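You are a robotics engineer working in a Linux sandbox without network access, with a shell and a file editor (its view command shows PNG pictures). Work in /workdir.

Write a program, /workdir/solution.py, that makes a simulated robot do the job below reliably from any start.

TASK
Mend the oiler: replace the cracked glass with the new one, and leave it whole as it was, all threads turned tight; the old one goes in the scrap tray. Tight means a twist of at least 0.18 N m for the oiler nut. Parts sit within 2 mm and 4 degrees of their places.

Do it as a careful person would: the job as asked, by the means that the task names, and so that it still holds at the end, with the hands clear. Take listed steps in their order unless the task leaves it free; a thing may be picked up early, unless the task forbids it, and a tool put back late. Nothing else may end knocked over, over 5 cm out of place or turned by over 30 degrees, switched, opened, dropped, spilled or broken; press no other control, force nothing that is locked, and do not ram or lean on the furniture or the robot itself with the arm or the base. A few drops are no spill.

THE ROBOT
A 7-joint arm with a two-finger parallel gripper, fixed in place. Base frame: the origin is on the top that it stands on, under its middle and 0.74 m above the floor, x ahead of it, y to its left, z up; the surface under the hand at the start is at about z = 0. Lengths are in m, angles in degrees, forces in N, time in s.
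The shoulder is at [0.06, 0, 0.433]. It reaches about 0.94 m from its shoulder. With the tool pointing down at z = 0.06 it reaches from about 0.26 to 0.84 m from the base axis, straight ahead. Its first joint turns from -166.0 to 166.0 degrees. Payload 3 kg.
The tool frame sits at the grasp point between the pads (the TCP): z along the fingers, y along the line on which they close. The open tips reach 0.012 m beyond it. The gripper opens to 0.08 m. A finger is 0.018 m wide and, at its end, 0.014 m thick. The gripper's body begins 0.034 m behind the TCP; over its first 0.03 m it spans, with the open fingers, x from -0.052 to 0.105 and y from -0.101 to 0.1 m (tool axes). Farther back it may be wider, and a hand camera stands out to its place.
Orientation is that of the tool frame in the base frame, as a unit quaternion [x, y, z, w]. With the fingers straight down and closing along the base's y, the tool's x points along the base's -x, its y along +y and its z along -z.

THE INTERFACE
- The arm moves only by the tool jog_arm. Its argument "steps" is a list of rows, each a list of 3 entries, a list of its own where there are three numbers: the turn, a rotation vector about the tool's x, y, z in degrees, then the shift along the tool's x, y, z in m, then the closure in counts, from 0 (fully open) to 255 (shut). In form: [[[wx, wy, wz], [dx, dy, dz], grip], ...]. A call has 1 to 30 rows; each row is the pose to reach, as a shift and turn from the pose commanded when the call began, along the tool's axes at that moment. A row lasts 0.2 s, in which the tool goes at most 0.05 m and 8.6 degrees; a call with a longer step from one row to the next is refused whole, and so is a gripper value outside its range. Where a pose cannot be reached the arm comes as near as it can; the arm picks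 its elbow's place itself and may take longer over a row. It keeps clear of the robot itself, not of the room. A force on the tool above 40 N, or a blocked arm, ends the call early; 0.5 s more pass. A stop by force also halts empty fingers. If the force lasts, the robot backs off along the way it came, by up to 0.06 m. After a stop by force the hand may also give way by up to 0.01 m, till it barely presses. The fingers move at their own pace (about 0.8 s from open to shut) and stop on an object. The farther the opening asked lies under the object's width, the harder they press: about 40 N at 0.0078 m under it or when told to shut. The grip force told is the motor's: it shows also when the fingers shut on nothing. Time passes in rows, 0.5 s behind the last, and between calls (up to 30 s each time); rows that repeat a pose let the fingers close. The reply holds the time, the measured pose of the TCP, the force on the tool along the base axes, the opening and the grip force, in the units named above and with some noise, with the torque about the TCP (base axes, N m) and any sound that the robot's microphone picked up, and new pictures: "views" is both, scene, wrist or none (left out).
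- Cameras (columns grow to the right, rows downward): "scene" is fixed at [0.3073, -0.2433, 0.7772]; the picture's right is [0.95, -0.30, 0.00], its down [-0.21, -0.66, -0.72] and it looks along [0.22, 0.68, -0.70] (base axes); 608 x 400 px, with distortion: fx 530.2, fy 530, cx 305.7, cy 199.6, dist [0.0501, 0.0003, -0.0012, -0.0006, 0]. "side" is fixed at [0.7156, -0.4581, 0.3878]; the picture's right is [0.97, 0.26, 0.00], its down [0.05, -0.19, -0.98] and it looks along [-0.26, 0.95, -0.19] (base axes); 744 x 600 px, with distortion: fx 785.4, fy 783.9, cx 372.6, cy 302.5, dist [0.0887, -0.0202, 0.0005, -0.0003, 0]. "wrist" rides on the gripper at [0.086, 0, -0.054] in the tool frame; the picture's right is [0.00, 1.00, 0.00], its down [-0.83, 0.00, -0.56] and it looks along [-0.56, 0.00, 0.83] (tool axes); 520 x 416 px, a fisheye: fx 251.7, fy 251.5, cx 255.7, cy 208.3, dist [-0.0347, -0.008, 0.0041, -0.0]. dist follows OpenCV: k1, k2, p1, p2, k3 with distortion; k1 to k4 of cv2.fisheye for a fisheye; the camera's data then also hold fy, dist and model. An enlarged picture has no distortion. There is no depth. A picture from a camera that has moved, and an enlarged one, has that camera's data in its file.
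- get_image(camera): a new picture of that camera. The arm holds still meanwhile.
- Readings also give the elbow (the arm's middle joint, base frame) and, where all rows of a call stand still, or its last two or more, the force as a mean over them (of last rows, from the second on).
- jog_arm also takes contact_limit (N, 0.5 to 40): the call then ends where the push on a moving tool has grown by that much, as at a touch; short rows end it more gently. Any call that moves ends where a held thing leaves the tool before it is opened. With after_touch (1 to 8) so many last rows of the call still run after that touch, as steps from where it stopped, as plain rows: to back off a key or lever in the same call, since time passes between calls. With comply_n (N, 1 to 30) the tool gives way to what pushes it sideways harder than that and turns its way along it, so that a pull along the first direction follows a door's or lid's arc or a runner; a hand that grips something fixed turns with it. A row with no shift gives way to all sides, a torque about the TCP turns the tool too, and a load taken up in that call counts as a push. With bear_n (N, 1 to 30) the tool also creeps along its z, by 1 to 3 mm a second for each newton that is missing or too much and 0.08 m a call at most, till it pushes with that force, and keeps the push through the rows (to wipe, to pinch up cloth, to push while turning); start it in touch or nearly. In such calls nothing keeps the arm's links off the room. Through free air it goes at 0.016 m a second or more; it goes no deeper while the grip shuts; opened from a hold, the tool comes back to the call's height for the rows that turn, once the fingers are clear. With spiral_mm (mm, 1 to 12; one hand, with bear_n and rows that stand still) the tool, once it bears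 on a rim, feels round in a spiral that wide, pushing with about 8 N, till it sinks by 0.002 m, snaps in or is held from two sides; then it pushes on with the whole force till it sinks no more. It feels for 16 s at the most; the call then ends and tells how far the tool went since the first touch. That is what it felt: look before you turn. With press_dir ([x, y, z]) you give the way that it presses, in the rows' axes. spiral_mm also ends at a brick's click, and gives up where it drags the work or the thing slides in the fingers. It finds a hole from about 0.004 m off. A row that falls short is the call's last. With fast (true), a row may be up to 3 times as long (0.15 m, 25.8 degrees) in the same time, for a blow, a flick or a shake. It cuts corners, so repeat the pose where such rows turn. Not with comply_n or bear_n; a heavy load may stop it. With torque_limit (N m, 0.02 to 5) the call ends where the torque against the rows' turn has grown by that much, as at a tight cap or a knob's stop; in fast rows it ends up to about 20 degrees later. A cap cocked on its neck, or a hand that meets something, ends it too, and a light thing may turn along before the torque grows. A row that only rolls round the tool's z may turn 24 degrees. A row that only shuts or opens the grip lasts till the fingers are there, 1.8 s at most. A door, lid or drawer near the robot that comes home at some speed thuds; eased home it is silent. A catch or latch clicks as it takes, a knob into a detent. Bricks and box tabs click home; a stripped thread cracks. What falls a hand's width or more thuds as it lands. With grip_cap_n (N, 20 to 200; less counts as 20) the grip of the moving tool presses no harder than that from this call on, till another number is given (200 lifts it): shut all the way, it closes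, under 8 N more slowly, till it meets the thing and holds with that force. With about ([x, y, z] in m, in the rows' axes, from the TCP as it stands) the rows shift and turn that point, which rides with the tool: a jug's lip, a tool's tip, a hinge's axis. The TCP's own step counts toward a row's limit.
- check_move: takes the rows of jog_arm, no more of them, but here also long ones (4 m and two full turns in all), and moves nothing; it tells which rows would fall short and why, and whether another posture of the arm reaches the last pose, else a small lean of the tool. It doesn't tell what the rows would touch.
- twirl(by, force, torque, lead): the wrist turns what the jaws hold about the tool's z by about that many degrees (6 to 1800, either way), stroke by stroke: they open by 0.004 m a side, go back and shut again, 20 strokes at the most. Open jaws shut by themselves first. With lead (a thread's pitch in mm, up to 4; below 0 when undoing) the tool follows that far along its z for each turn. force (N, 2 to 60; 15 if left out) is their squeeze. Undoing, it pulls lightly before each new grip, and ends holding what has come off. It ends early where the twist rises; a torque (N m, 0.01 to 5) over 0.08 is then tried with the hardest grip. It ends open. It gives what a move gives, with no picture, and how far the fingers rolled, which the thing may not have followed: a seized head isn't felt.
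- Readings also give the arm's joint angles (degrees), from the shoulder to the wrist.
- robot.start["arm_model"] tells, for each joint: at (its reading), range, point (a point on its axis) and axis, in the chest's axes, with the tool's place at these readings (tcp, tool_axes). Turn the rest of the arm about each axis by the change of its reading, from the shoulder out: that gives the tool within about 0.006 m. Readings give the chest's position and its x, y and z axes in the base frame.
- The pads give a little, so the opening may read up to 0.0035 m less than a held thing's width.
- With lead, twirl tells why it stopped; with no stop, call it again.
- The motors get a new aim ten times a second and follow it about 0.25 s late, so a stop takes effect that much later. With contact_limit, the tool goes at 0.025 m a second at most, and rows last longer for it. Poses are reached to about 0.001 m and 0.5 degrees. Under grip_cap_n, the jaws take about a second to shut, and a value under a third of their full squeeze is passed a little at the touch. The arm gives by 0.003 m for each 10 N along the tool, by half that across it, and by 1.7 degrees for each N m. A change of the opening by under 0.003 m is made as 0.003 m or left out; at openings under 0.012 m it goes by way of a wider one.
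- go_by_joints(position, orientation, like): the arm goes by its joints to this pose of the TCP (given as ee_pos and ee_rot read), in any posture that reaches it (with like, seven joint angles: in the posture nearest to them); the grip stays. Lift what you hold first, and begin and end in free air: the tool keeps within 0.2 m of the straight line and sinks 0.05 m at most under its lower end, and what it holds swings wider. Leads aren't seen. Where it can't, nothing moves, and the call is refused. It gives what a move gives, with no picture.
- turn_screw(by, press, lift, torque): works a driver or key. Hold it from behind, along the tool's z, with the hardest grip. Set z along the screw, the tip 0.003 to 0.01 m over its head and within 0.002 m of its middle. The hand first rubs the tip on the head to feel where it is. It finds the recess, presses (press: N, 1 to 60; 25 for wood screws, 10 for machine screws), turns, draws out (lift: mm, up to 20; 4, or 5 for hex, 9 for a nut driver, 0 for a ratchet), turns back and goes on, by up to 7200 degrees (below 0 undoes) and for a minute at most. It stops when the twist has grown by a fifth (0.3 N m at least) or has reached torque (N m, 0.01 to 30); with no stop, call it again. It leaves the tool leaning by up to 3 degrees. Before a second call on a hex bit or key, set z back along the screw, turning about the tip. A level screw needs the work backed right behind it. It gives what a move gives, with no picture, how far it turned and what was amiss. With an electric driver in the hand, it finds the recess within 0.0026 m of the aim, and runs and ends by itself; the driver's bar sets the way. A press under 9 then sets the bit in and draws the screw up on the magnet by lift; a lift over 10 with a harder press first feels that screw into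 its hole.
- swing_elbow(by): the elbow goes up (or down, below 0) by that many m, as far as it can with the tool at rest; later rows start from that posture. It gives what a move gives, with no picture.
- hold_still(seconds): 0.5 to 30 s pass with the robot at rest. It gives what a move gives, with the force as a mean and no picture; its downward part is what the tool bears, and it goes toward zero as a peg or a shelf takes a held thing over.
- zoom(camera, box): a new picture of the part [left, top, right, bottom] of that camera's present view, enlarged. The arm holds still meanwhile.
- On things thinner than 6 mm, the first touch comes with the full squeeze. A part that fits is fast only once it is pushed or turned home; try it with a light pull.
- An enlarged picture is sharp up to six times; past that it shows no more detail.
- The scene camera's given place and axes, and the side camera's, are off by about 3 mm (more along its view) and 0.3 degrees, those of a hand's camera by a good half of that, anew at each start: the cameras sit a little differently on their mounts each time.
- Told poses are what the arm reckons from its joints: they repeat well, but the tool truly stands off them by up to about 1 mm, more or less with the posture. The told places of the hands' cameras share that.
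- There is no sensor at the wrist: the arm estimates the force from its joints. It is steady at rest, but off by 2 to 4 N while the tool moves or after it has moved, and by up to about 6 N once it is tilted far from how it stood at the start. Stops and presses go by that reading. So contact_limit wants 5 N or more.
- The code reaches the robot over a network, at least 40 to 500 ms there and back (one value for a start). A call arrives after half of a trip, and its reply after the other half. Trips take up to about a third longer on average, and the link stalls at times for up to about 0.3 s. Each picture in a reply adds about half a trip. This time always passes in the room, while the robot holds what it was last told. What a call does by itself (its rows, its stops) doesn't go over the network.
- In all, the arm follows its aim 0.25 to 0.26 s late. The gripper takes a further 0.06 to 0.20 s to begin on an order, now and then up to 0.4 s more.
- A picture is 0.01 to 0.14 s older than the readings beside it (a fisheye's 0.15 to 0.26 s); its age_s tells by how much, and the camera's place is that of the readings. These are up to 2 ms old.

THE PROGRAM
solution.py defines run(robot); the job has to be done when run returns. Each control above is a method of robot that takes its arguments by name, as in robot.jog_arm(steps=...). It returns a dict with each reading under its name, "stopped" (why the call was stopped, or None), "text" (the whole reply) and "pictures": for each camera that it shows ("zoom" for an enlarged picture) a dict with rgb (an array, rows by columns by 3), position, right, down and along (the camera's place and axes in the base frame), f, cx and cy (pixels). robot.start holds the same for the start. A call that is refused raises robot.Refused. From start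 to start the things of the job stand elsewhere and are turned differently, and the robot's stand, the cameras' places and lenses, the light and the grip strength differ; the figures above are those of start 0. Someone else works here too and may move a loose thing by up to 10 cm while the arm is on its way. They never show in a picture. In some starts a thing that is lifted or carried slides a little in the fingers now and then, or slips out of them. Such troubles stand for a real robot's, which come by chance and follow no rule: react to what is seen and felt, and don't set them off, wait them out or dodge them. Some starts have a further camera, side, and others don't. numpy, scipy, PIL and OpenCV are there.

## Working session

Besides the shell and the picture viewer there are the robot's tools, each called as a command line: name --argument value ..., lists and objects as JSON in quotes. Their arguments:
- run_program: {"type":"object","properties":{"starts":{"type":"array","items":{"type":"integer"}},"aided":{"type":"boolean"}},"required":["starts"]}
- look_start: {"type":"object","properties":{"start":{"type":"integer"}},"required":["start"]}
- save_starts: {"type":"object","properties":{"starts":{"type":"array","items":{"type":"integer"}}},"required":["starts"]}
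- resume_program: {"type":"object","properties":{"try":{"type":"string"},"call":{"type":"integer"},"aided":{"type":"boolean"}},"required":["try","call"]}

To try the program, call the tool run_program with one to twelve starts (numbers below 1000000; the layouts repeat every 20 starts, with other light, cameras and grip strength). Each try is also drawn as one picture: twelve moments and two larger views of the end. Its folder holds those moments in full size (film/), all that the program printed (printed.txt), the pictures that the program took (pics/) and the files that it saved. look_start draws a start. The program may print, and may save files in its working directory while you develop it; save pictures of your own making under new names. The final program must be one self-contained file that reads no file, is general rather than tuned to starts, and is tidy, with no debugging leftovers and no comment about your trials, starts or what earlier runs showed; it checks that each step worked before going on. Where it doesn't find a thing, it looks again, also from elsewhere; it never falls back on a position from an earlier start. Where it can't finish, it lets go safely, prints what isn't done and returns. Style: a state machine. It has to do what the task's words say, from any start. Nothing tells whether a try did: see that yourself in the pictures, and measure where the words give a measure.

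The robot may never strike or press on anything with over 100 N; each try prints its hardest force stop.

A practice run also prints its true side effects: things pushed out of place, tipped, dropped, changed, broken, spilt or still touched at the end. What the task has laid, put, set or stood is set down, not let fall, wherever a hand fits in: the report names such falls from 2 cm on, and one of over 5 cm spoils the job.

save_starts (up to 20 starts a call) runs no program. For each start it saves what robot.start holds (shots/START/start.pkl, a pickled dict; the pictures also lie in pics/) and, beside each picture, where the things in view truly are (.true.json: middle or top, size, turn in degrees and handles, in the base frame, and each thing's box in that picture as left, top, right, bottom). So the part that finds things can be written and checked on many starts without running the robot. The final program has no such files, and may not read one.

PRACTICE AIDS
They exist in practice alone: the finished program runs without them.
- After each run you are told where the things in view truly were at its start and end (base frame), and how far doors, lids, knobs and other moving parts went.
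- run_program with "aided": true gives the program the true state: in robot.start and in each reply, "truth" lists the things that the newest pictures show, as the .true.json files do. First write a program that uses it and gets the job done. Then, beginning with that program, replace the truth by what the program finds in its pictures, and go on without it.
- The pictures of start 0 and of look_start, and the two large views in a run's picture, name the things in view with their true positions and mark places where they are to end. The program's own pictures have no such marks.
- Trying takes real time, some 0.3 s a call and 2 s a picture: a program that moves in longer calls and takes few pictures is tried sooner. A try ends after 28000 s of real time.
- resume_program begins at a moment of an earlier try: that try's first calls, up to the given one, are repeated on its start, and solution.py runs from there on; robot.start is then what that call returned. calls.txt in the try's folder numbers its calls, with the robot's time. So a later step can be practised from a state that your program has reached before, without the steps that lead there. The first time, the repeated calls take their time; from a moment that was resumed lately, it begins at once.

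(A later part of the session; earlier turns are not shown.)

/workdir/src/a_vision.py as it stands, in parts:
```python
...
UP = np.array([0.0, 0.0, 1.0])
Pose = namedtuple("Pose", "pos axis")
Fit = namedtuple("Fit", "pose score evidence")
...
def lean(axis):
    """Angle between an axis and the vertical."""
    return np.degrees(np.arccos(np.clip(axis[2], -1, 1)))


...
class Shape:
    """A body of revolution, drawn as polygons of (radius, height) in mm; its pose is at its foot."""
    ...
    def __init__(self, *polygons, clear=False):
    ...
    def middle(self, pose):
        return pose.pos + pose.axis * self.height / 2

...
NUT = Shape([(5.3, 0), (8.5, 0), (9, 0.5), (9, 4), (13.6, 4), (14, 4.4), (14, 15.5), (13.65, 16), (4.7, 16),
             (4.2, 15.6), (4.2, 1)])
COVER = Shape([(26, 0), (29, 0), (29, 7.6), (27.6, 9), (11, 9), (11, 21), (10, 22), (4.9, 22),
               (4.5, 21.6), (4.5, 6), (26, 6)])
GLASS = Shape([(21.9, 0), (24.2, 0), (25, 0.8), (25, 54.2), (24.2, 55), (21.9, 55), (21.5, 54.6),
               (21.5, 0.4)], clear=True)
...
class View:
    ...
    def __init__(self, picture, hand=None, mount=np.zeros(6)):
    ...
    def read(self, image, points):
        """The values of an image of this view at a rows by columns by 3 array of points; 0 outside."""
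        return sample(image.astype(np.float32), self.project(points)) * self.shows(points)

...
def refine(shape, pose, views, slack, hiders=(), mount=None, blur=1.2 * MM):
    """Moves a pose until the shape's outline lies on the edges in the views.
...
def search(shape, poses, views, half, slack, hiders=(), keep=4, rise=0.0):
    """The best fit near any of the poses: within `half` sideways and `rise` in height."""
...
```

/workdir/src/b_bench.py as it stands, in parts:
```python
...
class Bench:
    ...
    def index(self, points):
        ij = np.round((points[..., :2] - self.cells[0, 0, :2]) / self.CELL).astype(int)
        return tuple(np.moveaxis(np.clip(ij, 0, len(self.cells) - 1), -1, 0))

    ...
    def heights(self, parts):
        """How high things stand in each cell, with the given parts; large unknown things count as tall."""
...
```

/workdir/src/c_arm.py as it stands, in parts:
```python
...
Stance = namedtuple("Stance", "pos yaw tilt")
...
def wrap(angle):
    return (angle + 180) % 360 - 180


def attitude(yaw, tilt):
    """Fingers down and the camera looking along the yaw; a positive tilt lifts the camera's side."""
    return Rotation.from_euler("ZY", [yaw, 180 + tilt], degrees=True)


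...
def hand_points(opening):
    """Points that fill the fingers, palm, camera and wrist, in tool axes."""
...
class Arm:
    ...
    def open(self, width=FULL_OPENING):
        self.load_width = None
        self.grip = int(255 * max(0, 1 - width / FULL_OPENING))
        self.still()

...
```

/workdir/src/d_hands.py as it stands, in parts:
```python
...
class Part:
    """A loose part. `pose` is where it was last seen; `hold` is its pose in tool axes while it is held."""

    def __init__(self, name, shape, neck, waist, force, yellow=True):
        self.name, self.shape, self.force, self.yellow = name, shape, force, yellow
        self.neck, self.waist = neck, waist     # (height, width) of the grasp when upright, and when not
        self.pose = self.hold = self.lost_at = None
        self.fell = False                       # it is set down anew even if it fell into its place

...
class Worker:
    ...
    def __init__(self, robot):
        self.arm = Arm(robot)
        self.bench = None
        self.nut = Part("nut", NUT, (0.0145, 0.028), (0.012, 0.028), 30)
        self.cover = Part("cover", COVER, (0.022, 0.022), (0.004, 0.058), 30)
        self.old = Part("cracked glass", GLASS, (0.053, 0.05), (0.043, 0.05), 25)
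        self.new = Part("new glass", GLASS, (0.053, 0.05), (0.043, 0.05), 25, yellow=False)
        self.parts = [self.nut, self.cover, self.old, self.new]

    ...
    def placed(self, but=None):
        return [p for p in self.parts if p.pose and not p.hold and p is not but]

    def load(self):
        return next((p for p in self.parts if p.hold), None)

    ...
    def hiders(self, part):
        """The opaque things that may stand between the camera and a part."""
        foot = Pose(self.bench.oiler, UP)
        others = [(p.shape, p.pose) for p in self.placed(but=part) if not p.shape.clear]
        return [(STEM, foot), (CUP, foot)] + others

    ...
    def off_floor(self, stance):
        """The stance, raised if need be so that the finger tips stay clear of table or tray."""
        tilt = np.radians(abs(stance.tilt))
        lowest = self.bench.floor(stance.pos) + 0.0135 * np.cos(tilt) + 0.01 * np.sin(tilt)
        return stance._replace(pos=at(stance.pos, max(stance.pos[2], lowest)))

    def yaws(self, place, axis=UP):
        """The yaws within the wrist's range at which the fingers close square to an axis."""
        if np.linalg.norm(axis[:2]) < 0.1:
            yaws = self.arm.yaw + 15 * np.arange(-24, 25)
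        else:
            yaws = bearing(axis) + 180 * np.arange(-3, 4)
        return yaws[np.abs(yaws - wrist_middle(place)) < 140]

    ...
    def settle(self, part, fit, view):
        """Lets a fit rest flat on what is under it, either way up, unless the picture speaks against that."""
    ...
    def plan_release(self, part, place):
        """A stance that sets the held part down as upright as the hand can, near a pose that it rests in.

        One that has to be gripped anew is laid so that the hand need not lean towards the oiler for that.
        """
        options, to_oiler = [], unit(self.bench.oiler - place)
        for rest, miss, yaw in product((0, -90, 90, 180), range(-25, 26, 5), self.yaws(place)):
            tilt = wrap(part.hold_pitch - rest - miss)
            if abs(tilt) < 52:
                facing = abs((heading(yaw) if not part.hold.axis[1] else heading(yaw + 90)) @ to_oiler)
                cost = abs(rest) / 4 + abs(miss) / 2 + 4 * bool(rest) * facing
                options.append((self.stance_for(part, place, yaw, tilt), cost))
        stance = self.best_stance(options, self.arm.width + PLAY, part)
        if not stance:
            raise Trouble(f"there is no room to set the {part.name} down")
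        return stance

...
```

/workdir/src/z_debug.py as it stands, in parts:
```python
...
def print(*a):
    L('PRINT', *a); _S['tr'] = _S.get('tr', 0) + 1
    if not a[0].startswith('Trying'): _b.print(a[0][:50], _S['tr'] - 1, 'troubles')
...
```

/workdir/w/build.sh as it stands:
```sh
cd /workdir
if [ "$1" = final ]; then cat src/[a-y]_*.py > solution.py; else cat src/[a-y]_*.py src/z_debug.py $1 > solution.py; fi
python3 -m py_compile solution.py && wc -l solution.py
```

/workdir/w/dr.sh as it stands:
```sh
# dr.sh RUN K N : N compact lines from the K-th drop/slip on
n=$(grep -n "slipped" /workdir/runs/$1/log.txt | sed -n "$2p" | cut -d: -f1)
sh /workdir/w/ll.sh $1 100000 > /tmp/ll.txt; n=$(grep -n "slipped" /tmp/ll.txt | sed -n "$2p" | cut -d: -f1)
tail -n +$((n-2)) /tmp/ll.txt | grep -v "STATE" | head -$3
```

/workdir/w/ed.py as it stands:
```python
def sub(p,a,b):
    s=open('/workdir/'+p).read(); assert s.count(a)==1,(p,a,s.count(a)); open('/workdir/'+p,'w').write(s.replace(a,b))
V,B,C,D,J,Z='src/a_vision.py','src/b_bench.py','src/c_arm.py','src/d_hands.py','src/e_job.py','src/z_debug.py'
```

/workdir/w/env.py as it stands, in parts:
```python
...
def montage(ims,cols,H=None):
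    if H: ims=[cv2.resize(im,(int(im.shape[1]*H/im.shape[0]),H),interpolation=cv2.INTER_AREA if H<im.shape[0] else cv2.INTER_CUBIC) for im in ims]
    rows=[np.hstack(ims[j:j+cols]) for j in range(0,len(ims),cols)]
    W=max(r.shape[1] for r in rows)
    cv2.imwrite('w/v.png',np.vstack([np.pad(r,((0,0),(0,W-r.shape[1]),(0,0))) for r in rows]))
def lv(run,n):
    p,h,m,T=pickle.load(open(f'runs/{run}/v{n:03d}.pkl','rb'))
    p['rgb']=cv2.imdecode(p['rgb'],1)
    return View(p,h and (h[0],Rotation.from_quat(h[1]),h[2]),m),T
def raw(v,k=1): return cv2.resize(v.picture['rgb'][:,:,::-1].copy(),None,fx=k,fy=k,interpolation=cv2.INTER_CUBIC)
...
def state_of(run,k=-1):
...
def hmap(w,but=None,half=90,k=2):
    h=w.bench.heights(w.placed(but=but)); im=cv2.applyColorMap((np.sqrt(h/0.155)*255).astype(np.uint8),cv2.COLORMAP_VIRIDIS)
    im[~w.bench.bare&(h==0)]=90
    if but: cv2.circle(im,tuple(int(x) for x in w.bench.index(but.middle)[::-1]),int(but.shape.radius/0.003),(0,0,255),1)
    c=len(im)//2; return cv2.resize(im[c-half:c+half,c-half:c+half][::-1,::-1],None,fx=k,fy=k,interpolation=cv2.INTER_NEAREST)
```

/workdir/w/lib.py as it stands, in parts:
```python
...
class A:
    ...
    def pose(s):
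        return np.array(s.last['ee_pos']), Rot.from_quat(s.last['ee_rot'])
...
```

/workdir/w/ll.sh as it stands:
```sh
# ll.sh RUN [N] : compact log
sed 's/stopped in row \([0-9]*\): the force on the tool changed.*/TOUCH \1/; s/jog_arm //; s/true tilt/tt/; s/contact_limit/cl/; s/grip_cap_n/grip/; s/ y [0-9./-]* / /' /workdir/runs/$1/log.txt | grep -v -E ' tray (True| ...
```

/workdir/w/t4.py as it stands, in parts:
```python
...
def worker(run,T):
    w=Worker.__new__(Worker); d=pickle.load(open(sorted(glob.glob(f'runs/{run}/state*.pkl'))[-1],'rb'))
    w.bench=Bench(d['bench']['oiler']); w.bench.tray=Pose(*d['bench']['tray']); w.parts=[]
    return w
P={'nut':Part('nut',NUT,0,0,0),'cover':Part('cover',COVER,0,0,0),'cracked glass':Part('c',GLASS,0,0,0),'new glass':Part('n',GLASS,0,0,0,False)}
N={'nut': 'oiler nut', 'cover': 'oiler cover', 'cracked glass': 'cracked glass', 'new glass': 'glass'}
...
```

View /workdir/w/v.png

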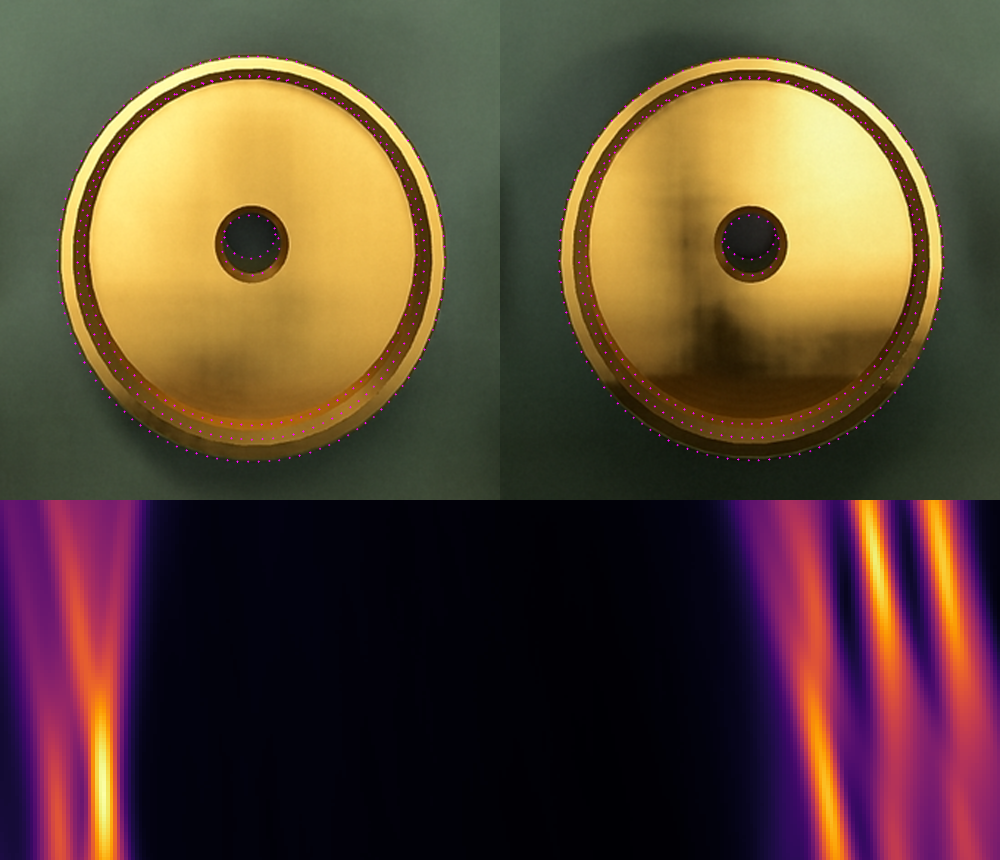

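```bash
cd /workdir && python3 - <<'E'
exec(open('w/ed.py').read())
sub(V,'''COVER = Shape([(26, 0), (29, 0), (29, 7.6), (27.6, 9), (11, 9), (11, 21), (10, 22), (4.9, 22),
               (4.5, 21.6), (4.5, 6), (26, 6)])''','''COVER = Shape([(27, 0), (29, 0), (29, 7.6), (27.6, 9), (11, 9), (11, 21), (10, 22), (4.9, 22), (4.5, 21.6),
               (4.5, 7.2), (5.7, 6), (25.5, 6), (25.5, 1.5)])''')
sub(D,'''    def __init__(self, name, shape, neck, waist, force, yellow=True):
        self.name, self.shape, self.force, self.yellow = name, shape, force, yellow
        self.neck, self.waist = neck, waist     # (height, width) of the grasp when upright, and when not
''','''    def __init__(self, name, shape, neck, waist, force, rests, yellow=True):
        self.name, self.shape, self.force, self.yellow = name, shape, force, yellow
        self.neck, self.waist = neck, waist     # (height, width) of the grasp when upright, and when not
        self.rests = rests                      # leans that it rests in, and from how far off it drops into each
''')
sub(D,'''        self.nut = Part("nut", NUT, (0.0145, 0.028), (0.012, 0.028), 30)
        self.cover = Part("cover", COVER, (0.022, 0.022), (0.004, 0.058), 30)
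        self.old = Part("cracked glass", GLASS, (0.053, 0.05), (0.043, 0.05), 25)
        self.new = Part("new glass", GLASS, (0.053, 0.05), (0.043, 0.05), 25, yellow=False)
''','''        any_way = {0: 25, -90: 25, 90: 25, 180: 25}
        self.nut = Part("nut", NUT, (0.0145, 0.028), (0.012, 0.028), 30, any_way)
        self.cover = Part("cover", COVER, (0.022, 0.022), (0.004, 0.058), 30, {0: 55, 180: 25})
        self.old = Part("cracked glass", GLASS, (0.053, 0.05), (0.043, 0.05), 25, any_way)
        self.new = Part("new glass", GLASS, (0.053, 0.05), (0.043, 0.05), 25, any_way, yellow=False)
''')
sub(D,'''        for rest, miss, yaw in product((0, -90, 90, 180), range(-25, 26, 5), self.yaws(place)):
            tilt = wrap(part.hold_pitch - rest - miss)
            if abs(tilt) < 52:
''','''        for rest, miss, yaw in product(part.rests, range(-60, 61, 5), self.yaws(place)):
            tilt = wrap(part.hold_pitch - rest - miss)
            if abs(tilt) < 52 and abs(miss) <= part.rests[rest]:
''')
E
sed -i "s/Part('nut',NUT,0,0,0)/Part('nut',NUT,0,0,0,0)/; s/Part('cover',COVER,0,0,0)/Part('cover',COVER,0,0,0,0)/; s/GLASS,0,0,0)/GLASS,0,0,0,0)/; s/GLASS,0,0,0,False/GLASS,0,0,0,0,False/" w/t4.py
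python3 - <<'E'
exec(open('/workdir/w/t4.py').read().split("if __name__")[0])
run='042_start55'
for l in open(f'runs/{run}/log.txt'):
    m=re.search(r'v(\d+) (settle|hold) cover .*?score ([\d.]+)',l)
    if not m: continue
    v,T=lv(run,int(m.group(1))); w=worker(run,T); t=T.get('oiler cover')
    if not t: continue
    ax=UP if t['tilt']<90 else -UP; p=Pose(np.array(t['centre'])-ax*0.011+[0.001,0,0.001],ax)
    f=w.settle(P['cover'],Fit(p,0,0),v) if m.group(2)=='settle' else refine(COVER,p,[v],(0.002,0.005,2),w.hiders(P['cover']))
    print(m.group(1),m.group(2)[0],m.group(3),'-> %.2f lean %.0f'%(f.score,lean(f.pose.axis)),(COVER.middle(f.pose)-t['centre'])*1e3,end=' | ')
E
```

```text
001 s 0.56 -> 0.58 lean 0 [-0.    0.88  0.08] | 002 h 0.52 -> 0.86 lean 179 [ 0.16  0.54 -0.43] | 003 h 0.54 -> 0.83 lean 180 [ 0.42 -0.27 -0.25] | 007 s 0.27 -> 0.86 lean 180 [ 0.65  0.08 -0.39] | 009 s 0.54 -> 0.72 lean 178 [ 0.63 -0.27 -0.08] | 010 s 0.49 -> 0.82 lean 180 [ 0.74  0.25 -0.52] | 011 s 0.42 -> 0.84 lean 180 [ 0.44  0.19 -0.39] | 013 s 0.55 -> 0.75 lean 178 [ 0.67 -0.45 -0.06] | 014 s 0.51 -> 0.84 lean 180 [ 0.63  0.24 -0.38] | 015 s 0.46 -> 0.82 lean 180 [ 0.65  0.29 -0.52] | 016 s 0.48 -> 0.84 lean 180 [ 1.06 -0.16 -0.32] | 017 s 0.37 -> 0.83 lean 180 [ 0.68 -0.09 -0.4 ] | 019 s 0.45 -> 0.72 lean 178 [ 0.68 -0.28 -0.1 ] | 021 s 0.53 -> 0.74 lean 178 [ 0.77  0.21 -0.11] | 022 s 0.49 -> 0.84 lean 180 [ 0.55 -0.03 -0.44] | 023 h 0.47 -> 0.88 lean 177 [0.25 0.26 0.15] | 024 h 0.57 -> 0.89 lean 180 [ 0.45  0.6  -0.42] | 025 s 0.57 -> 0.89 lean 180 [ 0.58  1.02 -0.8 ] | 026 s 0.80 -> 0.80 lean 180 [0.25 0.66 0.24] | 027 s 0.82 -> 0.82 lean 180 [ 0.26  0.66 -0.06] | 028 h 0.48 -> 0.84 lean 3 [0.27 0.13 0.68] | 029 h 0.59 -> 0.86 lean 0 [0.62 0.5  0.5 ] | 030 s 0.85 -> 0.85 lean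 0 [0.65 0.65 0.11] | 
```

```bash
cd /workdir && grep -c "rests" src/d_hands.py && grep -n "25.5, 1.5" src/a_vision.py | cut -c1-80 && sh w/build.sh w/stress.py && python3 -m pyflakes solution.py 2>/dev/null | head
```

```text
7
150:               (4.5, 7.2), (5.7, 6), (25.5, 6), (25.5, 1.5)])
1525 solution.py
```

run_program --starts '[60,61,62,67,68,70,71,72,73,74]' --aided true

```text
start 60: the program ran to its end; ended at 492 s after 220 calls; force stops 0; side effects: none; picture: runs/043_start60/film.png
truly, at the start (base frame, m): glass middle [0.751, 0.271, 0.028], turned -65.0 degrees; oiler cover middle [0.55, 0.228, 0.128], turned 0.0 degrees; oiler nut middle [0.55, 0.228, 0.147], turned 0.0 degrees; cracked glass middle [0.55, 0.228, 0.096], turned 0.0 degrees; scrap tray top [0.45, 0.384, 0.004], turned 0.0 degrees
truly, at the end (base frame, m): glass middle [0.751, 0.271, 0.028], turned -65.0 degrees; oiler cover middle [0.622, 0.107, 0.011], turned 0.0 degrees; oiler nut middle [0.548, 0.177, 0.008], turned 136.0 degrees; cracked glass middle [0.455, 0.378, 0.032], turned 0.0 degrees; scrap tray top [0.45, 0.384, 0.004], turned 0.0 degrees; scrap tray middle [0.45, 0.384, 0.011], turned 0.0 degrees
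Not done: lay all loose parts clear of the oiler;  16 troubles

start 61: the program ran to its end; ended at 482 s after 239 calls; force stops 0; side effects: none; picture: runs/043_start61/film.png
truly, at the start (base frame, m): glass middle [0.5, 0.297, 0.028], turned 47.0 degrees; oiler cover middle [0.409, 0.369, 0.128], turned -135.0 degrees; oiler nut middle [0.409, 0.369, 0.147], turned -135.0 degrees; cracked glass middle [0.409, 0.369, 0.096], turned -135.0 degrees; scrap tray top [0.436, 0.519, 0.004], turned -172.0 degrees
truly, at the end (base frame, m): 
Not done: put the cover back; set the nut on its t 17 troubles

start 62: the program ran to its end; ended at 2869 s after 1214 calls; force stops 0; side effects: ol glass old was dropped, not set down; picture: runs/043_start62/film.png
truly, at the start (base frame, m): glass middle [0.727, 0.184, 0.028], turned 72.0 degrees; oiler cover middle [0.55, 0.178, 0.128], turned 0.0 degrees; oiler nut middle [0.55, 0.178, 0.147], turned 0.0 degrees; cracked glass middle [0.55, 0.178, 0.096], turned 0.0 degrees; scrap tray top [0.302, 0.209, 0.004], turned 28.0 degrees
truly, at the end (base frame, m): glass middle [0.727, 0.184, 0.028], turned 72.0 degrees; oiler cover middle [0.527, 0.316, 0.011], turned -30.0 degrees; oiler nut middle [0.526, 0.04, 0.008], turned 35.0 degrees; cracked glass middle [0.763, 0.566, 0.025], turned -143.0 degrees; scrap tray top [0.299, 0.207, 0.004], turned 27.0 degrees; scrap tray middle [0.299, 0.207, 0.011], turned 27.0 degrees
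Not done: put the cracked glass in the scrap tray; 15 troubles

start 67: the program ran to its end; ended at 976 s after 411 calls; force stops 0; side effects: none; picture: runs/043_start67/film.png
truly, at the start (base frame, m): glass middle [0.538, 0.36, 0.028], turned -76.0 degrees; oiler cover middle [0.479, 0.228, 0.128], turned -135.0 degrees; oiler nut middle [0.479, 0.228, 0.147], turned -135.0 degrees; cracked glass middle [0.479, 0.228, 0.096], turned -135.0 degrees; scrap tray top [0.671, 0.305, 0.004], turned -162.0 degrees
truly, at the end (base frame, m): glass middle [0.479, 0.228, 0.096], turned -92.0 degrees; oiler cover middle [0.48, 0.228, 0.128], turned -166.0 degrees; oiler nut middle [0.479, 0.228, 0.147], turned -178.0 degrees; cracked glass middle [0.672, 0.298, 0.032], turned -136.0 degrees; scrap tray top [0.671, 0.305, 0.004], turned -162.0 degrees; scrap tray middle [0.671, 0.305, 0.011], turned -162.0 degrees
The oiler is mended, its nut took 0.33 N m, and th 3 troubles

start 68: the program ran to its end; ended at 722 s after 303 calls; force stops 0; side effects: none; picture: runs/043_start68/film.png
truly, at the start (base frame, m): glass middle [0.264, 0.389, 0.028], turned -93.0 degrees; oiler cover middle [0.409, 0.369, 0.128], turned -135.0 degrees; oiler nut middle [0.409, 0.369, 0.147], turned -135.0 degrees; cracked glass middle [0.409, 0.369, 0.096], turned -135.0 degrees; scrap tray top [0.51, 0.533, 0.004], turned -137.0 degrees
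truly, at the end (base frame, m): glass middle [0.409, 0.369, 0.096], turned -103.0 degrees; oiler cover middle [0.409, 0.369, 0.128], turned -165.0 degrees; oiler nut middle [0.409, 0.369, 0.147], turned -75.0 degrees; cracked glass middle [0.51, 0.529, 0.032], turned -135.0 degrees; scrap tray top [0.51, 0.533, 0.004], turned -137.0 degrees; scrap tray middle [0.51, 0.533, 0.011], turned -137.0 degrees
The oiler is mended, its nut took 0.27 N m, and th 4 troubles

start 70: the program ran to its end; ended at 747 s after 318 calls; force stops 0; side effects: none; picture: runs/043_start70/film.png
truly, at the start (base frame, m): glass middle [0.189, 0.335, 0.028], turned -76.0 degrees; oiler cover middle [0.197, 0.44, 0.128], turned -135.0 degrees; oiler nut middle [0.197, 0.44, 0.147], turned -135.0 degrees; cracked glass middle [0.197, 0.44, 0.096], turned -135.0 degrees; scrap tray top [0.41, 0.447, 0.004], turned -125.0 degrees
truly, at the end (base frame, m): glass middle [0.197, 0.44, 0.096], turned -76.0 degrees; oiler cover middle [0.197, 0.44, 0.128], turned -89.0 degrees; oiler nut middle [0.197, 0.44, 0.147], turned -141.0 degrees; cracked glass middle [0.406, 0.445, 0.032], turned -150.0 degrees; scrap tray top [0.41, 0.447, 0.004], turned -125.0 degrees; scrap tray middle [0.41, 0.447, 0.011], turned -125.0 degrees
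The oiler is mended, its nut took 0.27 N m, and th 2 troubles

start 71: the program ran to its end; ended at 710 s after 320 calls; force stops 0; side effects: none; picture: runs/043_start71/film.png
truly, at the start (base frame, m): glass middle [0.339, 0.603, 0.028], turned 173.0 degrees; oiler cover middle [0.228, 0.55, 0.128], turned -90.0 degrees; oiler nut middle [0.228, 0.55, 0.147], turned -90.0 degrees; cracked glass middle [0.228, 0.55, 0.096], turned -90.0 degrees; scrap tray top [0.203, 0.752, 0.004], turned -69.0 degrees; scrap tray middle [0.203, 0.752, 0.011], turned -69.0 degrees
truly, at the end (base frame, m): glass middle [0.228, 0.55, 0.096], turned 173.0 degrees; oiler cover middle [0.228, 0.55, 0.128], turned -86.0 degrees; oiler nut middle [0.228, 0.55, 0.147], turned 177.0 degrees; cracked glass middle [0.21, 0.743, 0.032], turned -90.0 degrees; scrap tray top [0.203, 0.752, 0.004], turned -69.0 degrees; scrap tray middle [0.203, 0.752, 0.011], turned -69.0 degrees
The oiler is mended, its nut took 0.29 N m, and th 3 troubles

start 72: the program ran to its end; ended at 969 s after 380 calls; force stops 0; side effects: none; picture: runs/043_start72/film.png
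truly, at the start (base frame, m): glass middle [0.33, 0.545, 0.028], turned 72.0 degrees; oiler cover middle [0.128, 0.55, 0.128], turned -90.0 degrees; oiler nut middle [0.128, 0.55, 0.147], turned -90.0 degrees; cracked glass middle [0.128, 0.55, 0.096], turned -90.0 degrees; scrap tray top [0.13, 0.783, 0.004], turned -73.0 degrees
truly, at the end (base frame, m): glass middle [0.129, 0.55, 0.096], turned 69.0 degrees; oiler cover middle [0.01, 0.9, 0.011], turned 147.0 degrees; oiler nut middle [-0.01, 0.526, 0.008], turned 8.0 degrees; cracked glass middle [0.126, 0.774, 0.029], turned 128.0 degrees; scrap tray top [0.129, 0.784, 0.004], turned -72.0 degrees; scrap tray middle [0.129, 0.784, 0.011], turned -72.0 degrees
Not done: put the cover back; set the nut on its t 16 troubles

start 73: the program ran to its end; ended at 696 s after 274 calls; force stops 0; side effects: none; picture: runs/043_start73/film.png
truly, at the start (base frame, m): glass middle [0.686, 0.124, 0.028], turned -3.0 degrees; oiler cover middle [0.55, 0.072, 0.128], turned -180.0 degrees; oiler nut middle [0.55, 0.072, 0.147], turned -180.0 degrees; cracked glass middle [0.55, 0.072, 0.096], turned -180.0 degrees; scrap tray top [0.727, 0.006, 0.004], turned -178.0 degrees
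truly, at the end (base frame, m): glass middle [0.551, 0.072, 0.096], turned -2.0 degrees; oiler cover middle [0.55, 0.072, 0.128], turned 150.0 degrees; oiler nut middle [0.55, 0.072, 0.147], turned 51.0 degrees; cracked glass middle [0.719, 0.007, 0.032], turned -180.0 degrees; scrap tray top [0.727, 0.006, 0.004], turned -178.0 degrees; scrap tray middle [0.727, 0.006, 0.011], turned -178.0 degrees
The oiler is mended, its nut took 0.29 N m, and th 1 troubles

start 74: the program ran to its end; ended at 500 s after 265 calls; force stops 0; side effects: none; picture: runs/043_start74/film.png
truly, at the start (base frame, m): glass middle [0.593, 0.304, 0.028], turned 34.0 degrees; oiler cover middle [0.55, 0.178, 0.128], turned 0.0 degrees; oiler nut middle [0.55, 0.178, 0.147], turned 0.0 degrees; cracked glass middle [0.55, 0.178, 0.096], turned 0.0 degrees; scrap tray top [0.435, 0.309, 0.004], turned -35.0 degrees
truly, at the end (base frame, m): glass middle [0.593, 0.304, 0.028], turned 34.0 degrees; oiler cover middle [0.478, 0.058, 0.011], turned 0.0 degrees; oiler nut middle [0.56, 0.131, 0.008], turned -44.0 degrees; cracked glass middle [0.436, 0.31, 0.032], turned 0.0 degrees; scrap tray top [0.435, 0.309, 0.004], turned -35.0 degrees; scrap tray middle [0.435, 0.309, 0.011], turned -35.0 degrees
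Not done: lay all loose parts clear of the oiler;  17 troubles
```

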